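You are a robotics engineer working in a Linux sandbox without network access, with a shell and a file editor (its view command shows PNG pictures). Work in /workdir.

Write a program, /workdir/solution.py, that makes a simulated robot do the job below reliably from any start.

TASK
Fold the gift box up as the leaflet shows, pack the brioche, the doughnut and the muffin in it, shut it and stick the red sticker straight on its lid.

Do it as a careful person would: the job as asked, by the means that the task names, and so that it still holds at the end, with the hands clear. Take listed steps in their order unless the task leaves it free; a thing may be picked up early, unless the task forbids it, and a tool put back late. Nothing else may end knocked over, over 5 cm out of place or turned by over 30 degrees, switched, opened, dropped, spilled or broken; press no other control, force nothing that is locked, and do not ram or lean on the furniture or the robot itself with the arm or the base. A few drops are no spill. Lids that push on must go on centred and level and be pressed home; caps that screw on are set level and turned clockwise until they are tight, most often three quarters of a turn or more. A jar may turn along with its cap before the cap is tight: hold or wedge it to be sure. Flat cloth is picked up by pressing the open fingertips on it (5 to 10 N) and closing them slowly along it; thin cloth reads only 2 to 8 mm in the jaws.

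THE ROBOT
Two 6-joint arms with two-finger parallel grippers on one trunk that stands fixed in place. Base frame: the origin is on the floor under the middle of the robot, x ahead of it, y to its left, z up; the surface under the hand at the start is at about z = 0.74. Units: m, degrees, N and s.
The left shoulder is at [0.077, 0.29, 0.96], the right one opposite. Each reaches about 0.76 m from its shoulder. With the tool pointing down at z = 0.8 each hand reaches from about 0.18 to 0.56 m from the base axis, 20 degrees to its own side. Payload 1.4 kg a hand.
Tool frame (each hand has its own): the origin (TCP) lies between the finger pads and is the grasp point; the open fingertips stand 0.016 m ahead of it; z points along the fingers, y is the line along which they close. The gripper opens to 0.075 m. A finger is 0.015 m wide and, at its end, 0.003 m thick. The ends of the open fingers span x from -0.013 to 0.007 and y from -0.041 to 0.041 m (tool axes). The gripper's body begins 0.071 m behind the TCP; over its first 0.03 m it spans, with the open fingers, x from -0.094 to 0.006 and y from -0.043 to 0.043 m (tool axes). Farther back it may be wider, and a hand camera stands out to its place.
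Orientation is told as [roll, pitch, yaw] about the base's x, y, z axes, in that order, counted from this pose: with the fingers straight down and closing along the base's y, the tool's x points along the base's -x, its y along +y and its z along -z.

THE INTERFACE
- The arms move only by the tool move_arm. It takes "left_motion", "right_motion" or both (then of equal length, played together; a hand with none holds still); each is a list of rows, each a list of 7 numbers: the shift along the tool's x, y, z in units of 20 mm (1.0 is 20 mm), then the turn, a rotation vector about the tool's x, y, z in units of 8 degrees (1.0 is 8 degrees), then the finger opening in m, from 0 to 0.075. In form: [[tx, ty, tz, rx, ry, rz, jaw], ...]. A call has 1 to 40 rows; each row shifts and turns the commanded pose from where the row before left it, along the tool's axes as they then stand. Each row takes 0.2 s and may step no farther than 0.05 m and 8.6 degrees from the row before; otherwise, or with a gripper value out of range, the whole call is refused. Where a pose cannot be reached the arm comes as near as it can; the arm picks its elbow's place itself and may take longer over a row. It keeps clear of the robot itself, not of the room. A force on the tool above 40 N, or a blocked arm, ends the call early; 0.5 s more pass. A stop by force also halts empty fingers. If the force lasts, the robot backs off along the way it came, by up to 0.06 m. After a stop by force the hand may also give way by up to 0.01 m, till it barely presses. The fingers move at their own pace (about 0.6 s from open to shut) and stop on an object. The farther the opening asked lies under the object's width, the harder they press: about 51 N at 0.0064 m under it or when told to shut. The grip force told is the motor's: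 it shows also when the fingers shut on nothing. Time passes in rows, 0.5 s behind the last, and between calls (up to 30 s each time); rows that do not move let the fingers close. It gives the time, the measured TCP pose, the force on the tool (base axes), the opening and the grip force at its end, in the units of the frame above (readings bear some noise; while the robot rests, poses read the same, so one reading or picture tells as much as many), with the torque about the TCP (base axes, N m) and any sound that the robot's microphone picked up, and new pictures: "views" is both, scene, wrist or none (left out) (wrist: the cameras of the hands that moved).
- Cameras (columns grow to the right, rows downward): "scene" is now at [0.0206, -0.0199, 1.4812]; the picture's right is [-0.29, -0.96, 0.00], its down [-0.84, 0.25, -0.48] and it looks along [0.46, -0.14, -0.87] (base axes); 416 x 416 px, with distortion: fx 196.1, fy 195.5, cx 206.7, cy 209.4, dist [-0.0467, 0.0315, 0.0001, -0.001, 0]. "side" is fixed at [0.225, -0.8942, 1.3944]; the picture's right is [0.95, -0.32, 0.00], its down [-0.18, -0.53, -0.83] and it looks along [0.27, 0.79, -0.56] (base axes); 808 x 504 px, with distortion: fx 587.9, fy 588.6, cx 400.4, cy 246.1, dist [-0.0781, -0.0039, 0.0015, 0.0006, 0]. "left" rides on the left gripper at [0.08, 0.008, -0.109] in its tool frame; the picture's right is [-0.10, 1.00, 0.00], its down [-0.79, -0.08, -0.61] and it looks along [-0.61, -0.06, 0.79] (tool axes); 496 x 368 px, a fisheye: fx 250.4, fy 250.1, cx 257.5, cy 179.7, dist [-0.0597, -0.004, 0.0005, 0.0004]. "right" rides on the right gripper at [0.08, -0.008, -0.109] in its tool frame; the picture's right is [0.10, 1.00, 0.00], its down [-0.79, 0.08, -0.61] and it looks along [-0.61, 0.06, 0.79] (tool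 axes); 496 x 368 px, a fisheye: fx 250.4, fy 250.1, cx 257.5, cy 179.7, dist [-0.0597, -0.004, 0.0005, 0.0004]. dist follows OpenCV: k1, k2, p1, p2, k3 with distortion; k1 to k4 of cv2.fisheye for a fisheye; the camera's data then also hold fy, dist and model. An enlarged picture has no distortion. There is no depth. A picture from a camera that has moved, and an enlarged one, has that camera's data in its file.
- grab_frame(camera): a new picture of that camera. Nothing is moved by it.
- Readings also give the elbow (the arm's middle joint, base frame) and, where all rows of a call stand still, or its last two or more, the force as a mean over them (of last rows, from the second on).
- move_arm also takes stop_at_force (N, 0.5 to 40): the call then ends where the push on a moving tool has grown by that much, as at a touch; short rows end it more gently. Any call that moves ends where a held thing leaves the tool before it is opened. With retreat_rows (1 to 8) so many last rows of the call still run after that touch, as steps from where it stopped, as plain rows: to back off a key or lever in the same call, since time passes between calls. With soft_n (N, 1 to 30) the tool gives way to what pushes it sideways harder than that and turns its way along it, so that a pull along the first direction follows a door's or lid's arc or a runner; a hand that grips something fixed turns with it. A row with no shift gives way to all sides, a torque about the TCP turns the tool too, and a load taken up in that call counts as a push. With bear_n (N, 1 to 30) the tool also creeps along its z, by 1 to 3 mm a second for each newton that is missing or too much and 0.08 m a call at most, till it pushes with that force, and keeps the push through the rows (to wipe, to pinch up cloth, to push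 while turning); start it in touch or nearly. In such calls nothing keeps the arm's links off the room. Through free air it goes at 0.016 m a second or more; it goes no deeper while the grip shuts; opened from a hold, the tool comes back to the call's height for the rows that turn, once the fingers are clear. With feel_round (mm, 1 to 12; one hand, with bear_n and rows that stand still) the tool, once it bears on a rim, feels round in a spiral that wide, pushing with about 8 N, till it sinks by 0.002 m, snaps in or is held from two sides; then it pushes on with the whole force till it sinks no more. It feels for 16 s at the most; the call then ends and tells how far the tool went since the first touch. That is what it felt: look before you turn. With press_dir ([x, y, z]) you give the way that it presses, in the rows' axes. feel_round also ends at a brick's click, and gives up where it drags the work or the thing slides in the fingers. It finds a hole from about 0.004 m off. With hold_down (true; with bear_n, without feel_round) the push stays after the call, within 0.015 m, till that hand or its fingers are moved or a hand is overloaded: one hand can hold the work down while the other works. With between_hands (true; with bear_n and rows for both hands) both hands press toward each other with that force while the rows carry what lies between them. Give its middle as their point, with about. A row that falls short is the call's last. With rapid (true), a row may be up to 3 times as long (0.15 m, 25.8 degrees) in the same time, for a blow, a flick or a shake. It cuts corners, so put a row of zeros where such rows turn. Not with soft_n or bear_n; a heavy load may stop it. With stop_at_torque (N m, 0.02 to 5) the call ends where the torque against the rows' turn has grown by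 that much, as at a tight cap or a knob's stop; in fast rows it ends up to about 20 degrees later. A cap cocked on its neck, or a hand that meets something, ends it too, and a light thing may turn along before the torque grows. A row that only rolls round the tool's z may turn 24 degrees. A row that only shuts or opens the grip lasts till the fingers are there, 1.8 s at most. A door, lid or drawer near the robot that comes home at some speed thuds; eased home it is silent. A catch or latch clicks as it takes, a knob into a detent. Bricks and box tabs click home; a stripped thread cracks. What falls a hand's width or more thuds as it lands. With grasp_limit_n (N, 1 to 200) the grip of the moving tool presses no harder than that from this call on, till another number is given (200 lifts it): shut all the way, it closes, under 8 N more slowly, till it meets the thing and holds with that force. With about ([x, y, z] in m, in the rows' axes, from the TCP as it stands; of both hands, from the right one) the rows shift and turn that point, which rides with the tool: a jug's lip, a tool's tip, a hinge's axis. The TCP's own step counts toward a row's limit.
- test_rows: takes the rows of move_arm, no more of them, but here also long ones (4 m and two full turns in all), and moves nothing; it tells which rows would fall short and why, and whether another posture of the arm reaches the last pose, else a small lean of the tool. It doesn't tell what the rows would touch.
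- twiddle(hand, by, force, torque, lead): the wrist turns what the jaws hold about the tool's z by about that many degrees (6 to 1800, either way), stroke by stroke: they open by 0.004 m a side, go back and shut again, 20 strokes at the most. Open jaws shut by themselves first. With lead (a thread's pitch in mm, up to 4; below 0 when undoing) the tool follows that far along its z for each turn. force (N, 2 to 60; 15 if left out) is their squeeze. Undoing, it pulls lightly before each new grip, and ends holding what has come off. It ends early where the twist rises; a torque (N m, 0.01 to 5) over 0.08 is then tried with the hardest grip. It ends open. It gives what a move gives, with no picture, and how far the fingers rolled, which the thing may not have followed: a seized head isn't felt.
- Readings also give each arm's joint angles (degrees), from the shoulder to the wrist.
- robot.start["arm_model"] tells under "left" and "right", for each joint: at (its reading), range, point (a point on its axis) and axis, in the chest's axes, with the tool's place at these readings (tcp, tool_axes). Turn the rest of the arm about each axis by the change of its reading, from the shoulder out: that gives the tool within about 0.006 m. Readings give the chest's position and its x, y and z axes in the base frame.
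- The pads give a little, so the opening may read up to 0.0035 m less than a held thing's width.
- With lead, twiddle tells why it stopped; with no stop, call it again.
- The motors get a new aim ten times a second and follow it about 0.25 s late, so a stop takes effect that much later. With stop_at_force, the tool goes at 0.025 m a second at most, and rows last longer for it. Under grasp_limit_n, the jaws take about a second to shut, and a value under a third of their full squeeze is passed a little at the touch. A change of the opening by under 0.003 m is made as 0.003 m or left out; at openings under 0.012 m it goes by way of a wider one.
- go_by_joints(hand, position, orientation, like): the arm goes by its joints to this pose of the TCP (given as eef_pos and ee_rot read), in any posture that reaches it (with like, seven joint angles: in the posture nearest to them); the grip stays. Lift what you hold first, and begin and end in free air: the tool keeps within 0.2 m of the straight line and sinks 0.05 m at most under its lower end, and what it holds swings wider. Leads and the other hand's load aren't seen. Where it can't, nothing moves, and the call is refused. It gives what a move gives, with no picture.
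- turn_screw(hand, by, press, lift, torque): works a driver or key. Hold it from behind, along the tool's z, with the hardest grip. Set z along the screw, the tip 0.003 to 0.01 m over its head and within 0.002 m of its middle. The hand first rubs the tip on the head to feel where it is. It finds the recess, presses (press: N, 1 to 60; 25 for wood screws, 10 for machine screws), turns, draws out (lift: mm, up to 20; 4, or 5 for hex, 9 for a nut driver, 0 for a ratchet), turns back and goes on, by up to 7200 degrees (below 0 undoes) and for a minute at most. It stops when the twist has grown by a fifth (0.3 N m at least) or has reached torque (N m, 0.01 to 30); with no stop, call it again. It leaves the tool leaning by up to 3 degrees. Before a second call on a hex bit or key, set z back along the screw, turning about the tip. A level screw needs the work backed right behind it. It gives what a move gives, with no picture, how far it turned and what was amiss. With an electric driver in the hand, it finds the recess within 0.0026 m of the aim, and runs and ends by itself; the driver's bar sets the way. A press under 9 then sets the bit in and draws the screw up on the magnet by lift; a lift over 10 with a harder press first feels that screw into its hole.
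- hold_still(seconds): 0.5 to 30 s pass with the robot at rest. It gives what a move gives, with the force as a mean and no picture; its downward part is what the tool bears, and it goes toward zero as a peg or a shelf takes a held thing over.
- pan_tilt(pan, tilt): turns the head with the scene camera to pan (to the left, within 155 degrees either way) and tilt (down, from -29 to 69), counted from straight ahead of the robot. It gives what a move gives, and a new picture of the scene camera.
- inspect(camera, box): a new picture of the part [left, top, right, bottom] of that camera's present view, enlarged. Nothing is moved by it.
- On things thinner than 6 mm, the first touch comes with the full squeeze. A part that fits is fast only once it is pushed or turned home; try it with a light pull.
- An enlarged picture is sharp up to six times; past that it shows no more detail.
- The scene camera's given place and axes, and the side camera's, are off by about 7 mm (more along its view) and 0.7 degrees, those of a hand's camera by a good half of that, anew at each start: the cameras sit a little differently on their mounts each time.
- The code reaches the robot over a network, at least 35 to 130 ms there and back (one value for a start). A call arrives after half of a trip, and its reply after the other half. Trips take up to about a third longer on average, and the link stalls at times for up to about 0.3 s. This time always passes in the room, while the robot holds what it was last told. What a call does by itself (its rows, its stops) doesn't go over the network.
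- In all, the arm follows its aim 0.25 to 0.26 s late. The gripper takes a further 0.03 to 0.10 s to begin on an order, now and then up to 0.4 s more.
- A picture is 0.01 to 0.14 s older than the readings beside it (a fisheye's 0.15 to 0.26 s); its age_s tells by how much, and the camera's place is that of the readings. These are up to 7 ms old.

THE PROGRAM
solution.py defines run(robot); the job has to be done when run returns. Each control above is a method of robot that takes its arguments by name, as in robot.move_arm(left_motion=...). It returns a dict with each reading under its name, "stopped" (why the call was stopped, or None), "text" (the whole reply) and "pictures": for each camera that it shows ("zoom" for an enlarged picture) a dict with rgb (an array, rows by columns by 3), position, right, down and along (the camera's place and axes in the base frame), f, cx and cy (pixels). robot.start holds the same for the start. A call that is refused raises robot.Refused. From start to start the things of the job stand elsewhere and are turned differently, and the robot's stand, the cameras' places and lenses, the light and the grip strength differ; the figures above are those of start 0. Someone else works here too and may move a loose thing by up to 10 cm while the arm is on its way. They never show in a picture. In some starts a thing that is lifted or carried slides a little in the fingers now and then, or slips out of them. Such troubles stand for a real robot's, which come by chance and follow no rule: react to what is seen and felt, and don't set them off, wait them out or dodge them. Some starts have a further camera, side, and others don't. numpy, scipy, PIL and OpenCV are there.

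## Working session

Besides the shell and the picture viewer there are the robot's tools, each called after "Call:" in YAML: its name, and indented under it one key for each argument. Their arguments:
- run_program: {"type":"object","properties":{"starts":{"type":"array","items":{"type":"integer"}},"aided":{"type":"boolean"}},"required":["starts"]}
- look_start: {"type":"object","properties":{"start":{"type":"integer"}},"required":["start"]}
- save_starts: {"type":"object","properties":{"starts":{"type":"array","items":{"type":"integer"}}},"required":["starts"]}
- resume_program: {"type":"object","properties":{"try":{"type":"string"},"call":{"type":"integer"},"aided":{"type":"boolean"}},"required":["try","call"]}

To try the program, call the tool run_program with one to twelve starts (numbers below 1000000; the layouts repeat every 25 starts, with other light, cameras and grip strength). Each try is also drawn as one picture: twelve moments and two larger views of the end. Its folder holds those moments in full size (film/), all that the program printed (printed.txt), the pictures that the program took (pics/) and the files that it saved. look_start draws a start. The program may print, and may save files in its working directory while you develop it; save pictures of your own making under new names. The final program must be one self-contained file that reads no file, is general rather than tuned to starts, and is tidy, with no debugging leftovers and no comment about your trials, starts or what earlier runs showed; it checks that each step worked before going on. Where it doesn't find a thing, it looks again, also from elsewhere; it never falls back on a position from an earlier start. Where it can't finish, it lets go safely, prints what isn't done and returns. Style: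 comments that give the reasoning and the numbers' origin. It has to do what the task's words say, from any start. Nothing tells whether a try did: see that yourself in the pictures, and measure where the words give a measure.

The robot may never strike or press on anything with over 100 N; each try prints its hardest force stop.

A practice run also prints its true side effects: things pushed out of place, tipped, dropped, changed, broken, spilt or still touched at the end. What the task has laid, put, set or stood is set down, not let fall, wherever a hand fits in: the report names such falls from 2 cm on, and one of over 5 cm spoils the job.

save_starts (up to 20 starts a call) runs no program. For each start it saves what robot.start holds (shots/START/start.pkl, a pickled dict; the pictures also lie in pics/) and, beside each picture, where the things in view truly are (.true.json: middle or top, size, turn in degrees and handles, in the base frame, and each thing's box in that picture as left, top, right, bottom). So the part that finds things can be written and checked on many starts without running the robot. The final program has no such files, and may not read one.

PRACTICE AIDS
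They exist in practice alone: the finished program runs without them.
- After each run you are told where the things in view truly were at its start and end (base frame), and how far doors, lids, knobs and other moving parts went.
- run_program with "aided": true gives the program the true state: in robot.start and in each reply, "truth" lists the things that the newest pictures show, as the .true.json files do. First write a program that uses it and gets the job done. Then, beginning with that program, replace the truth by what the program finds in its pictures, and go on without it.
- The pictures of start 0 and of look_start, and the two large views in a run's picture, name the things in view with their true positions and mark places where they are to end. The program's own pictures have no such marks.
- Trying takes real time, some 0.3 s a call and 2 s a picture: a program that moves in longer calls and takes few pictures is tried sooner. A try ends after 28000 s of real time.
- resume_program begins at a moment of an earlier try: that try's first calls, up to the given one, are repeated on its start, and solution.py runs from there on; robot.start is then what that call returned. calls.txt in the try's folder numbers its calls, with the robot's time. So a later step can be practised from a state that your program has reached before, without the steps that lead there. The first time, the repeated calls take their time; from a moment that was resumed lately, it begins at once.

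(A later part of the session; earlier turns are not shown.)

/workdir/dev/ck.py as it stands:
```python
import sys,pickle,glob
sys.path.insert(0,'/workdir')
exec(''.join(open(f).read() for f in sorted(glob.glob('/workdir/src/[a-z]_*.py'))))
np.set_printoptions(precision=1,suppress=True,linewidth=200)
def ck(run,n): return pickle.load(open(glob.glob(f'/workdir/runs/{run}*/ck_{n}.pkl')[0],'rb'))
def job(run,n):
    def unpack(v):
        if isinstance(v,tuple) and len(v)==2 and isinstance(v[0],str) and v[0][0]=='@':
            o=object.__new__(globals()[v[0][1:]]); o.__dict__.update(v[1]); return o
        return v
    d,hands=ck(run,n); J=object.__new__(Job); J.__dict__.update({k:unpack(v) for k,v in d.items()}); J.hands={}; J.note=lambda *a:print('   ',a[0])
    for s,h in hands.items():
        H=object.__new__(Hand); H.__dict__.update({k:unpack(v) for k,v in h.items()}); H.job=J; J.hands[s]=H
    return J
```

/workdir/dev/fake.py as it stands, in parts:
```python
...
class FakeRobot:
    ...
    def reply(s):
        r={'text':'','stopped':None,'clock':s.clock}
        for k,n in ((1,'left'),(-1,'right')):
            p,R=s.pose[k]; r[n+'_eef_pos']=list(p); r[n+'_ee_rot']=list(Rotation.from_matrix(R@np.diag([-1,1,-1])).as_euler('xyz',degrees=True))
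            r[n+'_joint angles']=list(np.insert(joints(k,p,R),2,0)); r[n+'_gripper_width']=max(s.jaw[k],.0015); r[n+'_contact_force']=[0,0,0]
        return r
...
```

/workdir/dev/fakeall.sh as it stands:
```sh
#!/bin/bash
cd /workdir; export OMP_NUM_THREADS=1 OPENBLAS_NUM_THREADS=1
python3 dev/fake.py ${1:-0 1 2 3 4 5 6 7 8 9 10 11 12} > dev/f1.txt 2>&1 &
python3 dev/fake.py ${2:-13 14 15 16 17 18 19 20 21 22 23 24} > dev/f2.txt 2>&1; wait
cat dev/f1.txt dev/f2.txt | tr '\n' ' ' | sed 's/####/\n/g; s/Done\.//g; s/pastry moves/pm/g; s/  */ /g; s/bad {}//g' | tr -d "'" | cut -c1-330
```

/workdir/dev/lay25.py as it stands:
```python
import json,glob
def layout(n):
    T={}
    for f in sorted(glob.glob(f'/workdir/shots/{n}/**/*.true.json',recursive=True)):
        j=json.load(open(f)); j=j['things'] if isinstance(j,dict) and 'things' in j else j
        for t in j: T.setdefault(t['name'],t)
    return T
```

```bash
cd /workdir && cat src/c_work.py
```

```text
# ---------------------------------------------------------------- the robot as a whole

# The variances of the box's place and turn before a look at it: it may have slid, but stays on the table.
BOX_DOUBT = np.diag(vec(0.012, 0.012, 0.001, 0.004, 0.004, 0.06)**2)


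class Worker:
    """Moves the hands, looks, and keeps what is known of the table."""

    def __init__(self, robot):
        self.robot, self.state = robot, robot.start
        self.hands = {side: Hand(self, side) for side in (1, -1)}
        self.clicks = self.jolts = 0
        self.head_mount = np.eye(3), np.zeros(3)
        self.wide = self.box = self.sticker = None
        # The green table's near and left edges, and the x at which the leaflet stands on it.
        self.edge = self.left_edge = self.far = None
        self.fixed = np.zeros((0, 3))
        # The places of the pastries that stand on the table, and the v of those in the box.
        self.pastries, self.packed = {}, {}
        # The sides whose tabs are home, and how often each side has been tried.
        self.locked, self.goes = set(), {1: 0, -1: 0}

    def call(self, name, **arguments):
        try:
            reply = getattr(self.robot, name)(**arguments)
        except self.robot.Refused as why:
            raise Trouble(f"the robot refused {name}: {why}") from None
        if "left_eef_pos" in reply:
            self.state = reply
        self.clicks += "".join(re.findall(r"heard: (.*)", reply["text"])).count("click")
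        return reply

    def wait(self, seconds):
        self.call("hold_still", seconds=seconds)

    def move(self, goals, step=0.03, degrees=7.5, grip=None):
        """Takes one hand or both through their goals, in step. grip limits the squeeze."""
        before = {hand: (hand.command, hand.jaw, hand.goal) for hand in goals}
        rows, ends = {hand: [] for hand in goals}, []
        try:
            for stage in zip(*goals.values()):
                for hand, goal in zip(goals, stage):
                    rows[hand] += hand.rows_to(goal, step, degrees)
                ends.append(max(map(len, rows.values())))
                for hand in goals:
                    rows[hand] += [[0] * 6 + [hand.jaw]] * (ends[-1] - len(rows[hand]))
        except Trouble:
            for hand in goals:
                hand.command, hand.jaw, hand.goal = before[hand]
            raise
        for hand in goals:
            hand.limit = grip or hand.limit
        for start in range(0, ends[-1], 40):
            row = self.send({hand: rows[hand][start:start + 40] for hand in goals})
            if row is not None:
                stage = np.searchsorted(ends, start + row, "right")
                # A goal that the robot keeps falling just short of is as good as reached.
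                if self.jolts > 2 and all(np.linalg.norm(hand.pose()[0] - path[stage].p) < 0.02 for hand, path in goals.items()):
                    stage, self.jolts = stage + 1, 1
                if stage < len(ends):
                    self.move({hand: path[stage:] for hand, path in goals.items()}, step, degrees)
                return

    def send(self, rows):
        """Plays rows. Returns the row from which they have to be played again, if any."""
        motions = {hand.name + "_motion": np.array(part).tolist() for hand, part in rows.items()}
        reply = self.call("move_arm", grasp_limit_n=max(hand.limit for hand in rows), **motions)
        why = reply["stopped"] or "".join(re.findall(r".*out of reach.*", reply["text"]))
        if not why:
            self.jolts = 0
            return None
        row = int((re.findall(r"row (\d+)", why) or [1])[0]) - 1
        for hand, part in rows.items():
            hand.jaw = part[row][6]
            hand.restart()
        # A panel that slides between the fingers, a jolt to the holding hand, or a small shortfall do no harm.
        self.jolts += 1
        short = [(float(m), float(degrees)) for m, degrees in re.findall(r"short by ([\d.]+) m and ([\d.]+) deg", why)]
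        harmless = "left the tool" in why or not any(f"{hand.name} hand" in why for hand in rows)
        harmless |= bool(short) and all(m < 0.02 and degrees < 10 for m, degrees in short)
        # A stop takes the push off a hand that stood still, too.
        idle = {hand: hand.goal for hand in self.hands.values() if hand not in rows and reply["stopped"]}
        for hand in idle:
            hand.restart()
        if self.jolts > 6 or not harmless:
            raise Trouble(f"an arm stopped: {why}")
        for hand, goal in idle.items():
            hand.move(goal, step=0.008)
        return row

    def obstacles(self):
        ring = [(0.03 * cos(angle), 0.03 * sin(angle), z) for angle in range(0, 360, 45) for z in (-0.015, 0.015)]
        return np.vstack([self.fixed, *(place + ring for place in self.pastries.values())])

    def room(self, hand):
        other = self.hands[-hand.side]
        points = self.obstacles() if self.box is None else np.vstack([self.box.surface(), self.obstacles()])
        return Room(points, arm_balls(other.side, other.q(), other.jaw))

    def beside(self, hand, goal):
        """The gap between the arms, with one hand at a goal."""
        arm = arm_balls(hand.side, joints(hand.side, goal.p, goal.R), goal.jaw)
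        return arms_apart(arm, self.room(hand).balls)[HAND_BALLS:].min()

    def park(self, hand, swing=0):
        """Takes a hand out of the other's way, and out of the head camera's; swing turns it farther out."""
        shoulder, R = vec(0.06, 0.3 * hand.side, 0.98), rot(W, swing * hand.side)
        goal = Aim(shoulder + R @ vec(0.22, 0.12 * hand.side, swing / 1500), R @ tool(W - 0.3 * U, V), hand.jaw)
        if np.linalg.norm(hand.goal.p - goal.p) > 0.02:
            hand.travel(goal)

    def release(self):
        """Stops pushing, lets go, and takes both hands clear. Whatever of this fails, the rest is still tried."""
        low = [hand for hand in self.hands.values() if hand.pose()[0][2] < 0.94]
        steps = (lambda hand: hand.move(Aim(*hand.pose(), hand.jaw)),
                 lambda hand: hand.laden or hand.grip(min(75, hand.width() * 1000 + 22)),
                 lambda hand: hand.move(hand.goal.backed(0.03), step=0.01),
                 lambda hand: hand.move(hand.goal.moved(vec(0, 0.01 * hand.side, 0.03)), step=0.015))
        for hand in self.hands.values():
            hand.lag, hand.holding = np.zeros(6), False
        for step, hand in (*product(steps, low), *product([self.park] * 2, self.hands.values())):
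            self.jolts = 0
            with suppress(Trouble):
                step(hand)

    def balls(self):
        """Both arms as balls, to tell what they hide."""
        arms = [arm_balls(side, joints(side, *hand.pose()), hand.width()) for side, hand in self.hands.items()]
        return np.vstack([centres for centres, _ in arms]), np.hstack([radii for _, radii in arms])

    def tool_view(self, hand, crop=None):
        """A picture of the hand's camera, in the tool's axes."""
        if crop is None:
            view = View(self.call("grab_frame", camera=hand.name)["pictures"][hand.name])
        else:
            view = View(self.call("inspect", camera=hand.name, box=[int(n) for n in crop])["pictures"]["zoom"])
        p, R = hand.reading()
        return view.move(R.T, -R.T @ p)

    def come_to_rest(self, hand):
        """A hand's picture is a quarter of a second older than the readings, so the hand has to stand still."""
        for _ in range(4):
            before = hand.reading()[0]
            self.wait(0.5)
            if np.linalg.norm(hand.reading()[0] - before) < 0.002:
                return

    def hand_view(self, hand):
        self.come_to_rest(hand)
        p, R = hand.pose()
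        return self.tool_view(hand).move(*hand.mount).move(R, p)

    def head_view(self, centre, half):
        """An enlarged picture of the head camera, which shows so many m round a place."""
        size = np.clip(half * self.wide.focal[0] / np.linalg.norm(centre - self.wide.p), 35, 200)
        middle = np.clip(self.wide.project(centre), size, len(self.wide.rgb) - 1 - size)
        crop = [int(n) for n in (*middle - size, *middle + size)]
        return View(self.call("inspect", camera="scene", box=crop)["pictures"]["zoom"]).move(*self.head_mount)

    def calibrate(self, hand):
        """Finds from the open fingertips, dark over the bright card, how the camera sits on the hand."""
        self.come_to_rest(hand)
        # The corner of each fingertip that stands out in the picture, in the tool's axes.
        tips = np.array([(0.0055, k * (hand.width() / 2 + 0.0015), 0.016) for k in (-1, 1)])
        column, row = self.tool_view(hand).project(tips.mean(0))
        view = self.tool_view(hand, (column - 100, row - 74, column + 100, row + 74))
        grey = cv2.GaussianBlur(view.rgb.max(2).astype(np.float32), (0, 0), 0.8)
        size, found = int(0.016 * view.focal[0] / 0.15), []
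        for column, row in np.round(view.project(tips)).astype(int):
            left, top = max(0, column - size), max(0, row - size)
            patch = grey[top:row + int(1.5 * size), left:column + size]
            bright, dark = np.percentile(patch[:size // 3], 30), np.percentile(patch[-size // 2:], 15)
            finger = (patch < min((bright + dark) / 2, 1.5 * dark + 15)).astype(np.uint8)
            count, labels, stats, _ = cv2.connectedComponentsWithStats(finger)
            if count < 2:
                return
            rows, columns = np.nonzero(labels == 1 + np.argmax(stats[1:, 4]))
            found.append((left + columns[rows < rows.min() + size / 14].mean(), top + rows.min() - 0.5))
        rays, gap = view.rays(found), tips[1] - tips[0]
        normal = unit(np.cross(*rays))
        seen_gap = unit(gap - normal * (gap @ normal)) * np.linalg.norm(gap)
        depth = np.linalg.lstsq(np.c_[-rays[0], rays[1]], seen_gap, rcond=None)[0][0]
        R = turn(np.cross(unit(seen_gap), unit(gap)))
        place = tips[0] - R @ (depth * rays[0])
        self.note(f"mount {hand.name} {(place - view.p) * 1000} {np.degrees(rotvec(R))}")
        if np.linalg.norm(place - view.p) < 0.018:
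            hand.mount, hand.calibrated = (R, place - R @ view.p), True

    def calibrate_hands(self):
        """Calibrates each hand's camera that still needs it, if the hand reaches over the flat blank."""
        for side, hand in self.hands.items():
            goals = []
            for u, v, yaw in product((10, 50, 90), (-25, 0, 25), np.arange(-60, 31, 15) * side):
                R = rot(W, yaw) @ tool(W - 0.2 * U, V)
                # The camera looks past the fingertips at a spot that lies this far beyond them.
                goals.append(Aim(self.box.world((u, v, 90)) - rot(W, yaw) @ vec(0.07, 0, 0), R, 0.075))
            margins = hand.ease_of(goals, Room(self.obstacles()))
            if not hand.calibrated and margins.max() > 8:
                self.park(self.hands[-side])
                hand.travel(goals[np.argmax(margins)])
                self.calibrate(hand)
                self.look(hand)
                self.park(hand)

    def look(self, hand, **ranges):
        """Corrects where the hand is thought to be, and some hinges, by a picture of the box."""
        view = self.hand_view(hand)
        H, balls = hand.error_map(hand.q()), self.balls()
        # Friction leaves the arm somewhere else after each move, and the light box is easily nudged.
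        # If the picture does not fit that, earlier ones may have misled, so all is doubted anew.
        for extra in (0, 1):
            doubt = hand.doubt + np.diag(np.r_[[0] * 6, [0.004] * 3, [0.01] * 3]**2) + extra * FIRST_DOUBT
            before = H @ doubt @ H.T
            box, twist, after, share = match_box(view, self.box, balls, hand.pose()[0], before, ranges)
            self.note_look(hand, view, box, twist, after, share, ranges)
            # Either the box has been moved, which the head camera will show, or the hand is farther off than thought.
            far = extra or np.linalg.norm(twist[:3]) > 2.5 * np.sqrt(np.trace(before[:3, :3]))
            if share > 0.6 and self.in_place() if far else share > 0.4:
                break
        else:
            raise Trouble(f"the {hand.name} camera does not find the box in its place")
        gain = doubt @ H.T @ np.linalg.inv(before)
        hand.error = hand.error - gain @ twist
        hand.doubt = doubt - gain @ (before - after[:6, :6]) @ gain.T
        self.box.angles.update({name: box.angles[name] for name in ranges})

    def in_place(self):
        """Whether the head camera sees the box where it is thought to be."""
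        thought = self.box
        found = self.glance()
        seen, self.box = self.box, thought
        return found and np.abs(seen.surface() - thought.surface()).max() < 0.007

    def approach(self, hand, goal, short=0.03, **ranges):
        """Travels to just short of the goal, and checks there where the hand truly is."""
        hand.travel(goal.backed(short))
        self.look(hand, **ranges)

    def glance(self, margin=0.05, search=False, **ranges):
        """Finds the box, and some hinges, with the head camera. Tells whether that worked."""
        surface = self.box.surface()
        centre = (surface.min(0) + surface.max(0)) / 2
        view, balls = self.head_view(centre, np.abs(surface - centre).max() + margin), self.balls()
        guesses = [self.box]
        if search:
            changes = [{}] + [{name: angle} for name, span in ranges.items() for angle in np.linspace(*span, 4)]
            guesses = search_box(view, list(map(self.box.folded, changes)), balls, range(-70, 71, 5), 0.18)[:4]
        for guess in guesses:
            box, _, after, share = match_box(view, guess, balls, guess.p, BOX_DOUBT, ranges)
            self.note_survey(view, box, after, share, ranges)
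            if share > 0.65 and (np.sqrt(np.diag(after)[[0, 1, 5]]) < (0.0012, 0.0012, 0.008)).all():
                angles = self.box.folded({name: box.angles[name] for name in ranges}).angles
                # The fit may have the box a little above or below the table, along the line of sight.
                place = view.p + (box.p - view.p) * (TABLE - view.p[2]) / (box.p[2] - view.p[2])
                self.box = Box(rot(W, heading(box.R)), place, angles)
                return True
        return False

    def survey(self, **ranges):
        """Glances at the box; if need be, again with the free hands out of the way, and then all round."""
        if self.glance(**ranges):
            return
        for hand in self.hands.values():
            if not hand.holding:
                self.park(hand)
        if not self.glance(0.1, **ranges) and not self.glance(0.15, True, **ranges):
            raise Trouble("the head camera does not find the box")

    def find_blank(self):
        """The first sight of the blank. As it lies flat on the table, it also shows how the camera sits."""
        self.head_mount, balls = (np.eye(3), np.zeros(3)), self.balls()
        middle = Box(np.eye(3), vec(0.4, 0, TABLE))
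        box = search_box(self.head_view(middle.p, 0.55), [middle], balls, range(-180, 180, 6), 0.3)[0]
        view = self.head_view(box.world((50, 0, 0)), 0.3)
        box, _, _, share = match_box(view, box, balls, view.p, np.diag(vec(0.02, 0.02, 0.009, 0.01, 0.01, 0.08)**2), {})
        if share < 0.6:
            raise Trouble("the head camera does not find the blank")
        R = turn(np.cross(box.R[:, 2], W))
        place = view.p + R @ (box.p - view.p)
        self.head_mount = R, view.p - R @ view.p + (TABLE - place[2]) * W
        self.box = Box(rot(W, heading(R @ box.R)), vec(*place[:2], TABLE))

    def file_pastry(self, view, name, near, half, balls):
        """Looks for a pastry in a picture, and keeps where it is, on the table or in the box."""
        def possible(points):
            # The leaflet shows pastries, too, and the gap between the tables is as dark as the muffin.
            x, y, _ = points.T
            return (x > self.edge) & (x < self.far) & (np.abs(y - self.left_edge) > 0.015) & ~hidden(view.p, points, balls)

        place, score = find_pastry(view, name, near, half, possible)
        u, v, _ = self.box.local(place)
        self.note_pastry(view, name, place, score)
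        if score > 0.4 and self.box.angles["back"] > 60 and abs(u) < 50 and abs(v) < 110:
            self.packed[name] = v
        elif score > 0.4:
            self.pastries[name] = place

    def find_pastries(self):
        for hand in self.hands.values():
            if not hand.holding:
                self.park(hand)
        known, self.pastries, self.packed = self.pastries, {}, {}
        centre = vec(0.45, 0.17, TABLE + 0.024)
        for half in (0.36, 0.55):
            view = self.head_view(centre, half)
            for name in self.missing():
                self.file_pastry(view, name, centre, half, self.balls())
            if not self.missing():
                return
        # An arm or the open lid may hide a pastry; the hand's camera checks its place before it is taken.
        self.pastries.update({name: known[name] for name in self.missing() & known.keys()})

    def missing(self):
        return PASTRIES.keys() - self.pastries.keys() - self.packed.keys()

    def search_pastries(self):
        """Looks with the left hand's camera for the pastries that the head camera has lost."""
        hand = self.hands[1]
        for x, y in product((0.14, 0.3), (-0.1, 0.15, 0.35)):
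            spot = vec(self.edge + x, self.left_edge - y, TABLE + 0.022)
            goal = Aim(spot + vec(-0.08, 0, 0.21), tool(W - 0.5 * U, V), hand.jaw)
            if self.missing() and hand.ease_of([goal], self.room(hand))[0] > 0:
                hand.travel(goal)
                view = self.hand_view(hand)
                for name in self.missing():
                    self.file_pastry(view, name, spot, 0.16, self.balls())
        self.park(hand)

    def find_sticker(self):
        """The sticker lies level on its feeder, 75 mm above the table. The right arm may hide it."""
        centre = vec(0.4, -0.38, TABLE + 0.075)
        self.park(self.hands[1])
        for swing in (0, 55, -70):
            self.park(self.hands[-1], swing)
            frame = search_sticker(self.head_view(centre, 0.3), centre, 0.3)
            if frame is not None:
                frame, share = fit_sticker(self.head_view(frame.p, 0.1), frame, self.balls(), (0.005, 0.005, 0.002), (1, 1, 4))
                # Most of the outline is enough, as the hand's camera looks again before the sticker is taken.
                if share * np.mean(~hidden(self.wide.p, frame.world(sticker_outline()[0]), self.balls())) > 0.68:
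                    self.sticker = Box(rot(W, heading(frame.R)), frame.p)
                    return
        raise Trouble("the head camera does not find the sticker")

    def get_bearings(self):
        self.wide = View(self.call("pan_tilt", pan=0, tilt=64)["pictures"]["scene"])
        for hand in self.hands.values():
            self.park(hand)
        self.find_blank()
        whole = lambda: (self.head_view(vec(0.48, -0.05, TABLE), 0.9), self.balls())
        sights = [whole()]
        self.edge, self.left_edge, leaflets = map_table(sights[0][0])
        self.fixed, self.far = leaflets, leaflets[:, 0].min(initial=1)
        self.find_pastries()
        self.search_pastries()
        if self.missing():
            raise Trouble("not found: " + ", ".join(self.missing()))
        self.find_sticker()
        self.park(self.hands[-1], 55)
        sights.append(whole())
        # The feeder reaches 110 mm beyond the sticker.
        feeder = self.sticker.world(np.mgrid[-35:111:14.5, -60:61:15, -75:1:25].reshape(3, -1).T)
        self.fixed = np.vstack([leaflets, feeder, map_clutter(sights, self.sticker, self.edge)])
        self.note_map(sights)
        self.calibrate_hands()
```

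```bash
cd /workdir && cat src/e_walls.py
```

```text
# ---------------------------------------------------------------- the front and back walls
#
# A crease springs back by a good third, so each panel is bent far beyond where it is to stay:
# held at an angle for some seconds, it comes to rest at 0.63 times (angle - 7).

CORNERS = [(u, v, 0) for u in (-52, 52) for v in (-115, 115)]


def pinch_aim(box, side, roll, press=0):
    """One fingertip presses on the base while the other pad carries the front wall's edge up."""
    now = box.angles["front"]
    inner = 70 - 56.2 * cos(now)
    # The edge keeps its place on the pad, since the pad's friction is far above the wall's slope.
    angle = roll + np.degrees(np.arcsin(min(0.95, sin(now) + inner / 56.2 * sin(roll))))
    jaw = inner * cos(roll) + 56.2 * cos(angle - roll)
    R = tool(sin(roll) * U + cos(roll) * W, side * U)
    return aim(box, (inner - 52, 35 * side, 1.5), R, jaw, side, -press * W)


def over_aim(box, side, press=0, at=15):
    """The open jaws upright across the front wall's edge. They push so many mm inward of their middle."""
    start = pinch_aim(box, side, 0)
    tips = box.local(start.p) - 16 * W - 2.5 * U
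    return aim(box, tips, box.R.T @ start.R, 75, 0, -press * W, at=tips + at * U)


def lifting_aims(side):
    lifted = Box(ORIGIN.R, ORIGIN.p, {"front": 20})
    return [(side, over_aim(ORIGIN, side, 24)), (side, over_aim(ORIGIN, side).backed(0.03)), (side, pinch_aim(lifted, side, 36))]


def tipping_aim(box, side, tip_up, front, depth=32, jaw=0, press=0):
    """The front wall so many mm deep in the jaws, while the base is tipped up about the back crease."""
    R = rot(V, tip_up + front) @ tool(-cos(38) * U + sin(38) * side * V, side * W)
    tip = box.on("front", depth - 108, 100 * side, base=-tip_up, front=front)
    return aim(box, tip, R, jaw, 0, -press * W, at=82 * U + 90 * side * V)


def grasp_aim(box, side, jaw=0):
    """The front wall in the jaws. A wall that is still near the table is drawn up as they close."""
    tip_up, front = -box.angles["base"], box.angles["front"]
    return tipping_aim(box, side, tip_up, front if tip_up > 15 else max(front, 66), jaw=jaw)


def pin_aim(box, side, force=0):
    """Shut fingers press the back wall on the table, leaning out of the front wall's way."""
    return aim(box, (84, 98 * side, 1.5), tool(W + 0.5 * side * V, -side * U), 0, 0, -force * W)


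def tipping_aims(side):
    pin = pin_aim(ORIGIN, -side)
    return [(side, tipping_aim(ORIGIN, side, 0, 66, jaw=62).backed(0.05), pin), (side, tipping_aim(ORIGIN, side, 78, 26), pin),
            (side, tipping_aim(ORIGIN, side, 55, 0, 74, 75), pin), (-side, pin)]


class Walls(Mover):
    def slide(self, target):
        """Drags the flat blank or the shut box towards a place under a fingertip of each hand, by 50 degrees at most."""
        box, room = self.box, Room(self.obstacles())
        places = route(box, target, self.shape(), self.obstacles())[:14]
        p, R = np.array([place.p for place in places]), np.array([place.R for place in places])
        # A big panel would spread the push to its corners, where the table's friction has more lever.
        spots, height, press, leans = [(78, 135), (0, 145), (0, 203), (165, 128), (-78, 135)], 1.5, 6, (0.15, 0.4, 0.7)
        if box.angles["lid"] > 80:
            spots, height, press = [(-25, 92), (25, 92)], 57.5, 3
        elif box.angles["front"] > 3:
            spots, leans = spots[:-1], leans[:-1]

        def presses(side, spot, lean):
            tips = p + R @ vec(*spot, height) / 1000
            # The soft arm has to be told of the table's friction, or it would stay 20 mm behind.
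            pushes = [-press * W] + [press * (0.66 * unit(b - a + 1e-9) - W) for a, b in zip(tips, tips[1:])]
            path = [press_aim(side, tip, tips.mean(0), lean, push) for tip, push in zip(tips, pushes)]
            return path, min(15, self.hands[side].ease_of(path, room).min()) - 8 * lean

        def merit(pair):
            (left, left_ease), (right, right_ease) = pair
            # The hands are widest some 120 mm behind the TCP.
            apart = min(a.backed(0.12).p[1] - b.backed(0.12).p[1] for a, b in zip(left, right))
            return min(left_ease, right_ease, (apart - 0.21) * 300) + 10 * np.linalg.norm(left[0].p - right[0].p)

        options = [[presses(side, (u, k * v), lean) for u, v in spots for k in (1, -1) for lean in leans] for side in self.hands]
        best = max(product(*options), key=merit)
        paths = {hand: path for hand, (path, _) in zip(self.hands.values(), best)}
        if merit(best) < -3:
            # Only one hand reaches. It drags the box by its middle, so that the other may join in next time.
            middle = (0 if height > 10 else 30, 0)
            ways = [(hand, *presses(side, middle, lean)) for side, hand in self.hands.items() for lean in leans]
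            paths = dict([max(ways, key=itemgetter(2))[:2]])
        self.note(f"spots {[box.local(path[0].p)[:2].round().tolist() for path in paths.values()]} {merit(best):.0f}")
        for hand in self.hands.values():
            if hand is not next(iter(paths)):
                self.park(hand)
        for hand, path in paths.items():
            self.approach(hand, path[0], 0.025)
            hand.move(path[0].backed(0.008))
            hand.settle()
        self.move({hand: [path[0].backed(0), *path] for hand, path in paths.items()}, step=0.015)
        self.box = places[-1]
        self.note("slid", self.hands[1])
        self.move({hand: [path[-1].moved(0.04 * W)] for hand, path in paths.items()}, step=0.015)
        self.survey()

    def slide_to(self, aims):
        """Slides the box to where the hands reach the aims."""
        for _ in range(7):
            target = self.make_room(self.shape(), aims)
            # A slide ends some 5 mm off its target, so a shorter one gains nothing.
            if np.abs(target.world(CORNERS) - self.box.world(CORNERS)).max() < 0.008:
                break
            self.slide(target)

    def lift_front(self, hand):
        """One lift of the front wall, from over it. Each leaves it higher, so that the next gets a better grip."""
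        box, side = self.box, hand.side
        flat, start = box.angles["front"] < 4, over_aim(box, side)
        self.approach(hand, start)
        hand.move(start.backed(0.008))
        hand.settle()
        self.look(hand)
        # A push that began in the air would swing the soft wrist aside.
        hand.move(start.backed(-0.002), step=0.004)
        at = 15 if box.angles["front"] < 5 else 33
        hand.move(over_aim(box, side, 24, at), step=0.01)
        for _ in range(2 * flat):
            # The outer fingertip has to be on the table, 1.5 mm lower than the inner one, to catch the edge.
            high = hand.tip(-side)[2] - hand.tip(side)[2] + 1.5
            self.note(f"high {high:.1f}")
            if high > 0.7:
                at -= min(6 * high, 18)
                hand.move(over_aim(box, side, 24, at))
        hand.grip(0, 9)
        self.note("shut", hand)
        # If a stop on force cuts the roll short, the wall has still been lifted part of the way.
        with suppress(Trouble):
            hand.move(*[pinch_aim(box, side, roll, 21).opened(0) for roll in np.linspace(0, 22 if flat else 36, 8)[1:]], step=0.01)
        self.note("rolled", hand)
        if not flat:
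            self.wait(2)
        hand.jaw = min(0.075, hand.width() + 0.003)
        hand.move(hand.goal.moved(0.005 * W).opened(hand.jaw), start.moved(0.05 * W + 0.005 * box.R[:, 0]))

    def clear_blank(self):
        self.find_pastries()
        for _ in range(5):
            on_it = [name for name, place in self.pastries.items() if self.off_card(place) < 0.022]
            if not on_it:
                return
            self.pull_free(max(on_it, key=lambda name: self.pastries[name][0]))
        raise Trouble("a pastry clings to the blank")

    def raise_front(self):
        self.survey(front=(0, 75))
        self.clear_blank()
        side = self.best_side(self.shape(), lifting_aims)
        for lifts in range(12):
            # From 26 degrees on a finger fits under the wall; more is safer.
            if self.box.angles["front"] > (40 if lifts < 7 else 26):
                return
            if lifts % 3 == 0:
                # Each lift drags the blank a few mm. If the wall still lies flat, the other hand tries.
                side *= -1 if lifts and self.box.angles["front"] < 4 else 1
                self.slide_to(lifting_aims(side))
                self.calibrate_hands()
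                self.park(self.hands[-side])
            self.lift_front(self.hands[side])
            self.survey(front=(0, 75))
        raise Trouble("the front wall stays down")

    def grasp_front(self, hand):
        start = grasp_aim(self.box, hand.side, 62).moved(self.box.R @ vec(-0.004, 0, -0.002))
        self.approach(hand, start, 0.05)
        hand.move(start)
        hand.settle()
        hand.move(grasp_aim(self.box, hand.side), step=0.002, grip=15)
        self.pinch(hand)
        self.note("grasped", hand)

    def pin_back(self, hand):
        at = lambda *args: pin_aim(self.box, hand.side, *args)
        self.approach(hand, at(), 0.025)
        hand.move(at().backed(0.006))
        hand.settle()
        hand.move(at(), at(12), step=0.01)

    def bend_back(self, hand):
        """Nothing gets a grip on the flat lid, so the base is turned over it, by the front wall."""
        side, other, angles = hand.side, self.hands[-hand.side], self.box.angles
        at = lambda *args, **more: tipping_aim(self.box, side, *args, **more)
        bent = angles["back"] - angles["base"]
        if bent < 15:
            self.park(hand)
            self.pin_back(other)
            self.grasp_front(hand)
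        else:
            self.grasp_front(hand)
            hand.move(at(bent, max(angles["front"], 66 - bent)), step=0.015)
            angles.update(base=-bent, back=0)
            self.carry(hand, self.station(self.shape(), tipping_aims(side)[1:])[0], self.shape())
            self.pin_back(other)
        hand.move(*[at(*way) for way in ((12, 66), (28, 57), (45, 46), (62, 36), (78, 26)) if way[0] > bent - 10], step=0.015)
        self.box.angles.update(base=-40, back=0, front=50)
        hand.settle(most=3)
        self.wait(3)
        self.note("first", hand)
        self.check_grip(hand)
        # The front crease would give before the back one goes farther, so the jaws now take the base with it.
        hand.lag = np.zeros(6)
        hand.move(at(60, 30), at(42, 33))
        hand.grip(75)
        self.box.angles.update(base=-36, front=52)
        self.glance(base=(-60, -15), front=(30, 80))
        self.note(f"rest {self.box.angles['base']:.0f} {self.box.angles['front']:.0f}", hand)
        # The open jaws come in 18 degrees steeper than the base lies, to pass on both sides of it.
        hand.move(at(np.clip(18 - self.box.angles["base"], 40, 62), 0, 74, 75), step=0.015)
        hand.settle()
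        self.note("deep", hand)
        self.pinch(hand, 15)
        hand.move(at(70, 0, 74), grip=200)
        self.box.angles.update(base=-65, front=5)
        self.glance(base=(-80, -20), front=(0, 70))
        self.note(f"70: {self.box.angles['base']:.0f} {self.box.angles['front']:.0f}", hand)
        if self.box.angles["front"] > 25 and self.box.angles["base"] > -55:
            self.box.angles.update(base=-30, front=55)
            raise Trouble(f"the {hand.name} hand does not have the base")
        other.move(other.goal.backed(0.03), step=0.015)
        self.box.angles.update(base=-80, front=15)
        self.park(other)
        hand.move(at(88, 0, 74))
        aims = [(side, tipping_aim(ORIGIN, side, tip_up, 0, 74)) for tip_up in (88, 153)]
        self.carry(hand, self.station(self.shape(), aims)[0], self.shape())
        hand.move(at(95, 0, 74, press=6), at(120, 0, 74, press=6), at(140, 0, 74, press=8), at(151, 0, 74, press=9))
        hand.settle([W], 5, 0.004, 1)
        self.wait(6)
        self.note("held", hand)
        hand.lag = np.zeros(6)
        hand.move(at(120, 0, 74, press=4), at(90, 0, 74, press=1))
        hand.grip(60)
        self.note("open", hand)
        hand.move(at(88, 15, 32, 60), step=0.015)
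        self.pinch(hand)
        self.note("shallow", hand)

    def set_front(self, hand):
        """Lays the base down again, which lifts the lid, and bends the front wall for good."""
        side = hand.side
        at = lambda *args, **more: tipping_aim(self.box, side, *args, **more)
        tipped = self.box.angles["base"] < -15
        aims = [(side, tipping_aim(ORIGIN, side, *way)) for way in ((0, 88), (0, 136), (88, 0))[:2 + tipped]]
        aims += [(holder, hold_aim(ORIGIN, holder)) for holder in self.hands]
        self.carry(hand, self.station(self.shape(base=0, front=88, back=0), aims)[0], self.shape())
        hand.move(*[at(60, 30), at(30, 60)] * tipped, at(0, 88, press=3), step=0.02)
        self.box.angles.update(base=0, front=80, back=63, lid=3)
        hand.settle([W])
        self.note("down", hand)
        hand.move(at(0, 100, press=5), at(0, 118, press=6), at(0, 136, press=7))
        hand.settle([W], 4, 0.003, 1)
        self.wait(5)
        self.note("over", hand)
        hand.lag = np.zeros(6)
        hand.move(at(0, 110, press=4), at(0, 82, press=1))
        hand.grip(40)
        hand.move(hand.goal.moved(0.045 * W))
        self.park(hand)

    def raise_back(self):
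        self.survey(base=(-96, 0), back=(0, 90), front=(0, 100))
        angles = self.box.angles
        # Either the base or the lid lies on the table.
        angles["base" if angles["back"] > -angles["base"] else "back"] = 0
        if angles["back"] - angles["base"] < 15:
            angles.update(base=0, back=0)
            hand = self.hands[self.best_side(self.shape(), tipping_aims)]
            self.slide_to(tipping_aims(hand.side))
        else:
            hand = self.handiest(lambda side: [grasp_aim(self.box, side, 62).backed(0.05), grasp_aim(self.box, side)])
        # The lid's weight opens the crease by 20 degrees when it is the lid that stands up.
        if angles["back"] < 52 and angles["base"] > -76:
            self.bend_back(hand)
        else:
            self.grasp_front(hand)
        self.set_front(hand)
        self.survey(back=(0, 90), front=(45, 100), lid=(-9, 24))
        if self.box.angles["back"] < 52 or self.box.angles["front"] < 68:
            raise Trouble("the front and back walls do not stand")
```

```bash
cd /workdir && sed -i "s/r\[n+'_contact_force'\]=\[0,0,0\]/r[n+'_contact_force']=[0,0,0]; r[n+'_grasp_force']=0/" dev/fake.py && time dev/fakeall.sh "1 5 6 9 12 22" "15 19 23 24 20 3"
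```

```text
 layout 1 655s cpu 74 pm 3 slides 3 costs 1:5.4 1:0.1 2:6.6 2:0.1 3:4.6 3:7.7 3:0.7 3:0.7 3:6.3 3:7.1 3:2.2 3:2.2 4:4.8 4:4.8 5:0.0 5:0.0 6:6.4 7:6.0 7:0.1 bad {(things, r, label, take_sticker): -1} 
 layout 5 645s cpu 78 pm 3 slides 3 costs 1:6.5 1:0.2 2:9.0 2:2.2 3:5.1 3:0.2 3:7.9 3:0.6 3:4.6 3:8.5 3:2.7 3:2.7 4:4.8 4:4.8 5:0.0 5:0.7 6:6.6 7:4.9 7:0.0 bad {(things, r, label, take_sticker): -2} 
 layout 6 677s cpu 80 pm 6 slides 3 costs 1:13.8 1:0.0 2:4.6 2:0.0 3:5.6 3:6.3 3:0.3 3:0.3 3:5.3 3:8.3 3:2.0 3:2.0 4:4.9 4:4.9 5:0.0 5:0.7 6:7.4 7:4.4 7:0.0 bad {(things, r, label, take_sticker): -1, (arm, r, label, place_sticker): -5} 
 layout 9 693s cpu 67 pm 5 slides 2 costs 1:6.7 1:0.3 2:5.6 2:0.0 3:7.2 3:0.8 3:0.8 3:0.8 3:5.0 3:8.5 3:2.4 3:2.4 4:4.9 4:4.9 5:0.0 5:4.9 6:6.7 7:1.4 bad {(arm, r, label, place_sticker): -4} 
 layout 12 695s cpu 87 pm 6 slides 3 costs 1:19.5 1:2.9 2:28.9 2:0.1 3:1.6 3:8.5 3:1.0 3:1.0 3:7.1 3:2.4 3:1.9 3:1.9 4:4.5 4:4.5 5:2.0 5:2.0 6:7.2 7:4.7 7:0.0 bad {(things, r, label, take_sticker): -1, (arm, r, label, place_sticker): -5} 
 layout 22 698s cpu 65 pm 4 slides 3 costs 1:8.5 1:1.8 2:5.2 2:0.0 3:6.1 3:8.2 3:2.9 3:2.9 3:4.6 3:2.5 3:10.1 3:3.7 4:5.4 4:5.4 5:3.2 5:0.5 6:11.2 7:4.6 7:0.0 bad {(things, r, prepare_side, lift_flap): -5, (things, r, build_side, roll_side): -5, (things, r, label, take_sticker): -1, (arm, r, label, place_sticker): -7} 
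 layout 15 658s cpu 59 pm 4 slides 3 costs 1:4.5 1:0.0 2:6.3 2:0.0 3:7.3 3:3.3 3:20.1 3:7.3 3:5.4 3:8.3 3:1.9 3:1.9 4:4.9 4:4.9 5:0.5 5:0.9 6:11.6 7:5.6 7:0.1 bad {(things, l, build_side, roll_side): 0, (things, r, label, take_sticker): -1} 
 layout 19 678s cpu 78 pm 6 slides 3 costs 1:6.7 1:0.3 2:21.4 2:0.3 3:0.5 3:6.9 3:0.5 3:0.5 3:8.2 3:2.4 3:1.9 3:1.9 4:4.5 4:4.5 5:2.0 5:2.0 6:7.2 7:4.9 7:0.0  
 layout 23 753s cpu 87 pm 6 slides 4 costs 1:8.3 2:10.3 2:8.0 2:5.6 2:0.0 3:8.7 3:1.6 3:1.6 3:1.6 3:2.8 3:4.7 3:10.9 3:4.2 4:4.5 4:4.5 5:0.0 5:1.9 6:6.8 7:4.7 7:0.0 bad {(arm, l, pull_free, grasp): -6, (things, r, bend_back, grasp_front): 0, (things, r, pinch, grip): 0, (things, r, raise_back, bend_back): -2, (things, r, label, 
 layout 24 760s cpu 52 pm 6 slides 2 costs 1:9.1 1:4.3 2:6.1 2:0.0 3:8.1 3:2.3 3:2.2 3:2.2 3:8.4 3:1.2 3:1.2 3:1.2 4:5.5 4:5.5 5:0.0 5:0.0 6:20.6 7:1.5 bad {(things, r, label, take_sticker): -3, (arm, r, label, place_sticker): -2} 
 layout 20 667s cpu 67 pm 6 slides 2 costs 1:8.7 2:14.8 2:0.0 3:0.0 3:7.4 3:0.3 3:0.3 3:2.8 3:6.0 3:1.1 3:1.1 4:4.9 4:4.9 5:2.0 5:2.0 6:7.2 7:4.6 7:0.0 bad {(things, r, label, take_sticker): -2} 
 layout 3 684s cpu 92 pm 6 slides 3 costs 1:6.0 1:0.2 2:18.5 2:0.1 3:8.4 3:1.6 3:1.6 3:1.6 3:7.2 3:7.2 3:3.2 3:3.2 4:4.3 4:4.3 5:4.2 5:0.4 6:7.1 7:4.6 7:0.0 bad {(things, r, label, take_sticker): -2} 
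real	7m31.452s
user	14m14.975s
sys	0m7.366s
```

```bash
cd /workdir && cat src/f_sides.py
```

```text
# ---------------------------------------------------------------- the ears and the side walls

def ear_aim(box, side, wall, angle, off=5, force=0):
    """Shut fingers on the outside of an ear, 34 mm from its crease. At the back ear the hand leans
    out round the lid's wing, and then away from the lid."""
    name, end = f"{wall}_ear{SIDE_NAME[side]}", 1 if wall == "back" else -1
    height = np.interp(angle, (40, 130), (30, 15))
    tip, onward = (box.on(name, end * (52 + height), 147.5 * side, lift, **{name: angle}) for lift in (-off, 1 - off))
    if wall == "back":
        R = leaning(side, np.interp(angle, (40, 110), (38, 20)), np.interp(angle, (10, 100), (0, -23)))
    else:
        R = leaning(side, 22, np.interp(angle, (60, 145), (-12, 4)))
    return aim(box, tip, R, 0, 0, force * (onward - tip))


def hook_aim(box, side, back, off=0):
    """The rear finger hooked 16 mm over the top edge of the open lid. Leaning so far back, the hand reaches it anywhere."""
    R = leaning(side, 20, -38, 1)
    edge = box.on("tuck", 260, 70 * side, back=back, lid=0, tuck=0)
    return aim(box, edge + R @ vec(0, off * side, 16), R, 50, side)


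def flap_aim(box, side, v, z, lean, jaw=0, push=(0, 0, 0)):
    """The outer fingertip at a place beside the box, with the jaws across the side wall."""
    R = rot(U, -side * lean) @ rot(V, -25) @ tool(W, V)
    return aim(box, (-15, v * side, z), R, jaw, side, vec(*push) * (1, side, 1))


class Sides(Walls):
    def fold_ear(self, hand, wall):
        box, side, holder = self.box, hand.side, self.hands[-hand.side]
        name, held = f"{wall}_ear{SIDE_NAME[side]}", holder.goal
        if wall == "front" and not self.locked:
            # On a wall that leans in, the ear would dig into the base.
            holder.move(held.carried(box, box.turned(V, (-52, 0, 0), -5)).pushing(-18 * W))
            box.angles["front"] = 82
        self.approach(hand, ear_aim(box, side, wall, 0, 16), 0.04, back=(50, 95))
        hand.move(ear_aim(box, side, wall, 0, 16))
        hand.settle()
        goals = []
        for angle in np.linspace(10, 150, 11):
            if wall == "back":
                # The push on the back ear first draws its wall upright and in the end leans it back.
                box.angles["back"] = np.interp(angle, (10, 40, 100, 150), (78, 86, 86, 80))
            goals.append(ear_aim(box, side, wall, angle, force=0.5 + angle / 120))
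        hand.move(*goals, step=0.012)
        hand.settle()
        self.wait(4)
        self.note(name, hand)
        stuck = hand.catch_up() > 0.015
        hand.lag = np.zeros(6)
        hand.move(*[ear_aim(box, side, wall, angle) for angle in (130, 110, 90, 70)], step=0.015)
        self.move({hand: [hand.goal.backed(0.05)], holder: [held]})
        box.angles.update({name: 40 if stuck else 86, "front": held_front(box)})
        self.park(hand)
        self.survey(back=(50, 95), **{name: (0, 66 if stuck else 100)})

    def draw_lid(self, hand):
        """The lid's weight has opened the back wall, whose ear would then prop up the side's top.
        The wall stays at 82 degrees at best and any jolt lets it sink, so this comes last of all."""
        box, side = self.box, hand.side
        at = lambda *args: hook_aim(box, side, *args)
        self.approach(hand, at(box.angles["back"], 18), 0.04, back=(50, 95))
        hand.move(at(box.angles["back"], 18), at(85), at(93), step=0.012)
        self.note("drawn", hand)
        hand.move(at(82, 18), at(82, 18).backed(0.04), step=0.012)
        box.angles.update(back=82, lid=1)
        self.note("let", hand)

    def lift_flap(self, hand):
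        """The holder tilts the box, so that a finger gets under the flat flap and can bend it up a little."""
        box, side, holder = self.box, hand.side, self.hands[-hand.side]
        at = lambda *args: flap_aim(box, side, *args)
        held, name = holder.goal, "outer" + SIDE_NAME[side]
        self.approach(hand, at(255, 16, 50), 0.02)
        # The box is lifted first; on the table it would turn in the jaws instead of tilting.
        holder.move(held.moved(0.009 * W))
        holder.settle(most=3, tolerance=0.003)
        holder.move(held.carried(box, box.turned(U, (0, -116 * side, 0), 7 * side)).moved(0.002 * W))
        holder.settle(most=3, tolerance=0.002)
        hand.move(at(255, 14, 50))
        hand.settle()
        self.note("tilted", holder)
        hand.move(at(200, 14, 50), step=0.015)
        holder.lag = np.zeros(6)
        holder.move(*[held.backed(0)] * 3, held.pushing(-18 * W))
        hand.move(at(180, 34, 50), at(172, 38, 50, 18), step=0.008)
        self.note("under", hand)
        hand.move(at(200, 20, 50), at(265, 22, 50), step=0.015)
        box.angles[name] = 24
        self.park(hand)
        self.survey(**{name: (0, 34)})
        self.note(f"lifted {self.box.angles[name]:.0f}", hand)

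    def roll_side(self, hand):
        """One finger raises the outer wall, while the other one curls the rest over the ears."""
        name, at = "outer" + SIDE_NAME[hand.side], lambda *args: flap_aim(self.box, hand.side, *args)
        way = [at(175, 30, 52, 48)]
        if self.box.angles[name] <= 35:
            way = [at(255, 14, 50), at(200, 14, 50), at(180, 34, 50), at(174, 38, 50, 48)]
        self.approach(hand, way[0], 0.025)
        hand.move(way[0])
        hand.settle()
        hand.move(*way, at(151, 42, 52, 48), step=0.008)
        self.note("up", hand)
        # This is how the flap comes to rest, should it be let go before its tabs are home.
        self.box = self.box.folded({name: 51})
        hand.move(at(120, 42, 52, 48, (0, -2, 0)), step=0.008)
        hand.move(*[at(119, 42, lean, 40 + lean / 6, (0, -1.5, -1)) for lean in (38, 25, 12, 0)], degrees=4)
        hand.settle()
        self.note("over", hand)

    def lock_side(self, hand):
        """Squeezes the inner wall upright and rocks it inward. Tells whether both its tabs have clicked home."""
        at, clicks = lambda *args: flap_aim(self.box, hand.side, *args), self.clicks
        hand.move(at(118, 38, 0, 32), at(118, 30, 0, 26), step=0.005)
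        for squeeze in (30, 50, 50):
            hand.move(at(118, 15, 0, 26), step=0.005)
            hand.grip(0, squeeze)
            self.note("squeezed", hand)
            _, v, z = np.abs(hand.tip())
            # The robot ends the rocking where the arms come too near each other.
            with suppress(Trouble):
                for lean in range(0, -26, -5):
                    goal = at(v - 2, z, lean, 0, (0, 0, -8))
                    if self.clicks < clicks + 2 and (lean > -15 or self.beside(hand, goal) > -0.01):
                        hand.move(goal, step=0.01)
                        self.note(f"rocked {lean} {self.beside(hand, goal) * 1000:.0f}", hand)
            hand.move(hand.goal.backed(0))
            hand.grip(14)
            hand.move(at(118, z, 0, 20), step=0.005)
            if self.clicks >= clicks + 2:
                break
        hand.grip(26)
        hand.move(hand.goal.moved(0.07 * W))
        return self.clicks >= clicks + 2

    def side_aims(self, side):
        """The aims for the back ear, for the front ear, and for the side wall."""
        upright = self.shape(back=85)
        ears = [[ear_aim(upright, side, wall, 0, 16).backed(0.04)] + [ear_aim(upright, side, wall, angle) for angle in (0, 80, 150)]
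                for wall in ("back", "front")]
        wall = [flap_aim(upright, side, *place) for place in ((272, 28, 50), (255, 14, 50), (120, 42, 50))]
        wall += [flap_aim(upright, side, 117, 17, -18, 0, (0, 0, -8)), hook_aim(upright, side, 74, 18), hook_aim(upright, side, 93)]
        return [[(side, goal, hold_aim(upright, -side)) for goal in goals] for goals in (*ears, wall)]

    def clamp(self, holder, aims, *later):
        """Holds the box down at a place for the aims; if it can, at one that suits the later aims too."""
        shape, together = self.shape(back=85), sum(later, aims)
        if self.station(shape, [*together, (holder.side, hold_aim(shape, holder.side))])[1] < 9:
            aims = together
        self.move_box(holder, shape, aims)
        holder.move(holder.goal.pushing(-18 * W))
        self.survey(back=(50, 95))

    def prepare_side(self, hand):
        """Folds both ears in, and lifts the flap."""
        holder, s, aims = self.hands[-hand.side], SIDE_NAME[hand.side], self.side_aims(hand.side)
        for stage, wall in [(0, "back"), (1, "front")] * 2:
            if self.box.angles[f"{wall}_ear{s}"] < 70:
                self.clamp(holder, *aims[stage:])
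                self.fold_ear(hand, wall)
        if min(self.box.angles["back_ear" + s], self.box.angles["front_ear" + s]) < 50:
            raise Trouble(f"the {hand.name} ears do not stay folded")
        for _ in range(3):
            self.clamp(holder, aims[2])
            self.lift_flap(hand)
            if self.box.angles["outer" + s] > 10:
                return
        raise Trouble(f"the {hand.name} hand does not get under the flap")

    def build_side(self, hand):
        side, holder, name = hand.side, self.hands[-hand.side], "outer" + SIDE_NAME[hand.side]
        aims = self.side_aims(side)[2]
        if self.box.angles[name] <= 10:
            self.prepare_side(hand)
        self.clamp(holder, aims)
        if not self.locked:
            self.draw_lid(hand)
        if self.box.angles[name] > 76:
            self.approach(hand, flap_aim(self.box, side, 118, 70, 0, 32))
        else:
            self.roll_side(hand)
        clicked = self.lock_side(hand)
        self.note("rest", hand)
        self.park(hand)
        self.box = self.box.folded({"front": 89, "back": 87 if clicked else 82, "lid": 0, name: 90})
        self.box.angles.update({wall + "_ear" + SIDE_NAME[side]: 90 for wall in ("front", "back")})
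        # Only the tabs keep the wall upright.
        self.survey(**{name: (0, 93)})
        if self.box.angles[name] <= 76 or not clicked and self.goes[side] < 3:
            raise Trouble(f"the {hand.name} side does not click home")
        self.box.angles[name] = 90
        self.locked.add(side)

    def build_sides(self):
        self.survey(**{"outer" + SIDE_NAME[side]: (0, 93) for side in self.hands.keys() - self.locked})
        self.find_pastries()
        # The side with more room comes first; without its flap, the box can be moved away from what crowds the other.
        # A side that has failed comes last, since the other one, once locked, keeps the back wall upright for it.
        cost = lambda side: (self.goes[side], self.station(self.shape(back=85), self.side_aims(side)[2])[1])
        for side in sorted(self.hands.keys() - self.locked, key=cost):
            self.goes[side] += 1
            self.build_side(self.hands[side])
```

```bash
cd /workdir && grep -n "def find_pastry" -B22 -A48 src/b_vision.py
```

```text
265-    cell, side, place = 0.006, 60, shapes[0].p
266-    points, rgb = view.plan(place, half + cell * side, cell)
267-    pink = np.where(hidden(view.p, points, balls) | (rgb.sum(-1) == 0), 0, 2 * is_pink(rgb) - 1).astype(np.float32)
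268-
269-    def cover(box, angle):
270-        rays = place + (box.surface() - place) @ rot(W, angle).T - view.p
271-        shadow = view.p + rays * (TABLE - view.p[2]) / rays[:, 2:] - place
272-        template = np.zeros((2 * side + 1,) * 2, np.float32)
273-        template[tuple(np.clip(np.round(shadow[:, :2] / cell).astype(int) + side, 0, 2 * side).T)] = 1
274-        match = cv2.matchTemplate(pink, cv2.morphologyEx(template, cv2.MORPH_CLOSE, np.ones((3, 3))), cv2.TM_CCORR)
275-        row, column = np.unravel_index(match.argmax(), match.shape)
276-        return -match.max(), Box(rot(W, angle) @ box.R, points[row + side, column + side], box.angles)
277-
278-    found = [min((cover(box, angle) for angle in turns), key=itemgetter(0)) for box in shapes]
279-    return [box for _, box in sorted(found, key=itemgetter(0))]
280-
281-
282-# Green over red and blue over red, each from and to. The card has about 0.77 and 0.8, the green table 1.25 and 1.
283-WOOD = 0.74, 0.9, 0.45, 0.66
284-PASTRIES = {"brioche": (0.42, 0.72, 0, 0.29), "doughnut": (0.86, 1.06, 0.6, 0.97), "muffin": (0.4, 0.74, 0.29, 0.58)}
285-
286-
287:def find_pastry(view, name, near, half, possible=None):
288-    """Where a round patch of the pastry's colour is, 50 mm across, and how clearly it stands out.
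289-    possible tells of points whether a pastry can be seen there."""
290-    points, rgb = view.plan(near, half + 0.04, 0.002)
291-    r, g, b = np.moveaxis(cv2.GaussianBlur(rgb, (0, 0), 1), -1, 0)
292-
293-    def tinted(g_low, g_high, b_low, b_high):
294-        return (g > g_low * r) & (g < g_high * r) & (b > b_low * r) & (b < b_high * r)
295-
296-    mask, wood = tinted(*PASTRIES[name]), tinted(*WOOD)
297-    if wood.mean() > 0.1:
298-        # The light may shift the wood's tint into a pastry's range, so it is taken from this picture.
299-        mask &= np.abs(g - np.median(g[wood] / r[wood]) * r) > 0.05 * r
300-    if name == "doughnut":
301-        # The robot's own parts can have its tint, but are darker than the table, even beside its shaded side.
302-        mask &= g > 0.75 * np.median(g[is_green(rgb) | wood])
303-    if possible:
304-        mask[mask] = possible(points[mask])
305-    radius = np.hypot(*np.mgrid[-20:21, -20:21]) * 2
306-    disc, ring = radius < 20, (radius > 32) & (radius < 41)
307-    score = cv2.filter2D(mask.astype(np.float32), -1, disc / disc.sum() - 2 * ring / ring.sum())[20:-20, 20:-20]
308-    place = points[20:-20, 20:-20][np.unravel_index(score.argmax(), score.shape)]
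309-    for _ in range(2 * int(score.max() > 0)):
310-        place = points[mask & (np.linalg.norm(points - place, axis=-1) < 0.033)].mean(0)
311-    return place, score.max()
312-
313-
314-def map_table(view):
315-    """The green table's near and left edges, and points on the leaflets that stand on it."""
316-    points, rgb = view.plan(vec(0.55, -0.05, TABLE), 0.55, 0.005)
317-    r, g, b = np.moveaxis(rgb, -1, 0)
318-    green = is_green(rgb)
319-    level = np.median(g[green])
320-    green = cv2.morphologyEx((green & (g > 0.55 * level)).astype(np.uint8), cv2.MORPH_OPEN, np.ones((3, 3))) > 0
321-    # In some light the robot's plate looks green, too.
322-    green &= points[..., 0] > PLATE_FRONT - 0.008
323-    # The table's front face is green too, and shows as 10 mm more of it.
324-    near, left = np.percentile(points[green, 0], 0.3) + 0.008, np.percentile(points[green, 1], 99.7)
325-    white = (np.minimum(r, b) > 0.68 * g) & (g > 0.88 * r) & (g > 1.45 * level)
326-    white = cv2.morphologyEx(white.astype(np.uint8), cv2.MORPH_CLOSE, np.ones((3, 3)))
327-    _, labels, stats, _ = cv2.connectedComponentsWithStats(white)
328-    paper = (labels > 0) & (stats[labels, 4] > 500) & (points[..., 0] > near + 0.2)
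329-    columns = np.flatnonzero(paper.any(0))[::3]
330-    foot = points[paper.argmax(0)[columns], columns]
331-    # A leaflet leans back by half its height.
332-    return near, left, (foot[:, None] + np.arange(0, 0.26, 0.02)[:, None] * vec(0.5, 0, 1)).reshape(-1, 3)
333-
334-
335-def map_clutter(sights, sticker, edge):
```

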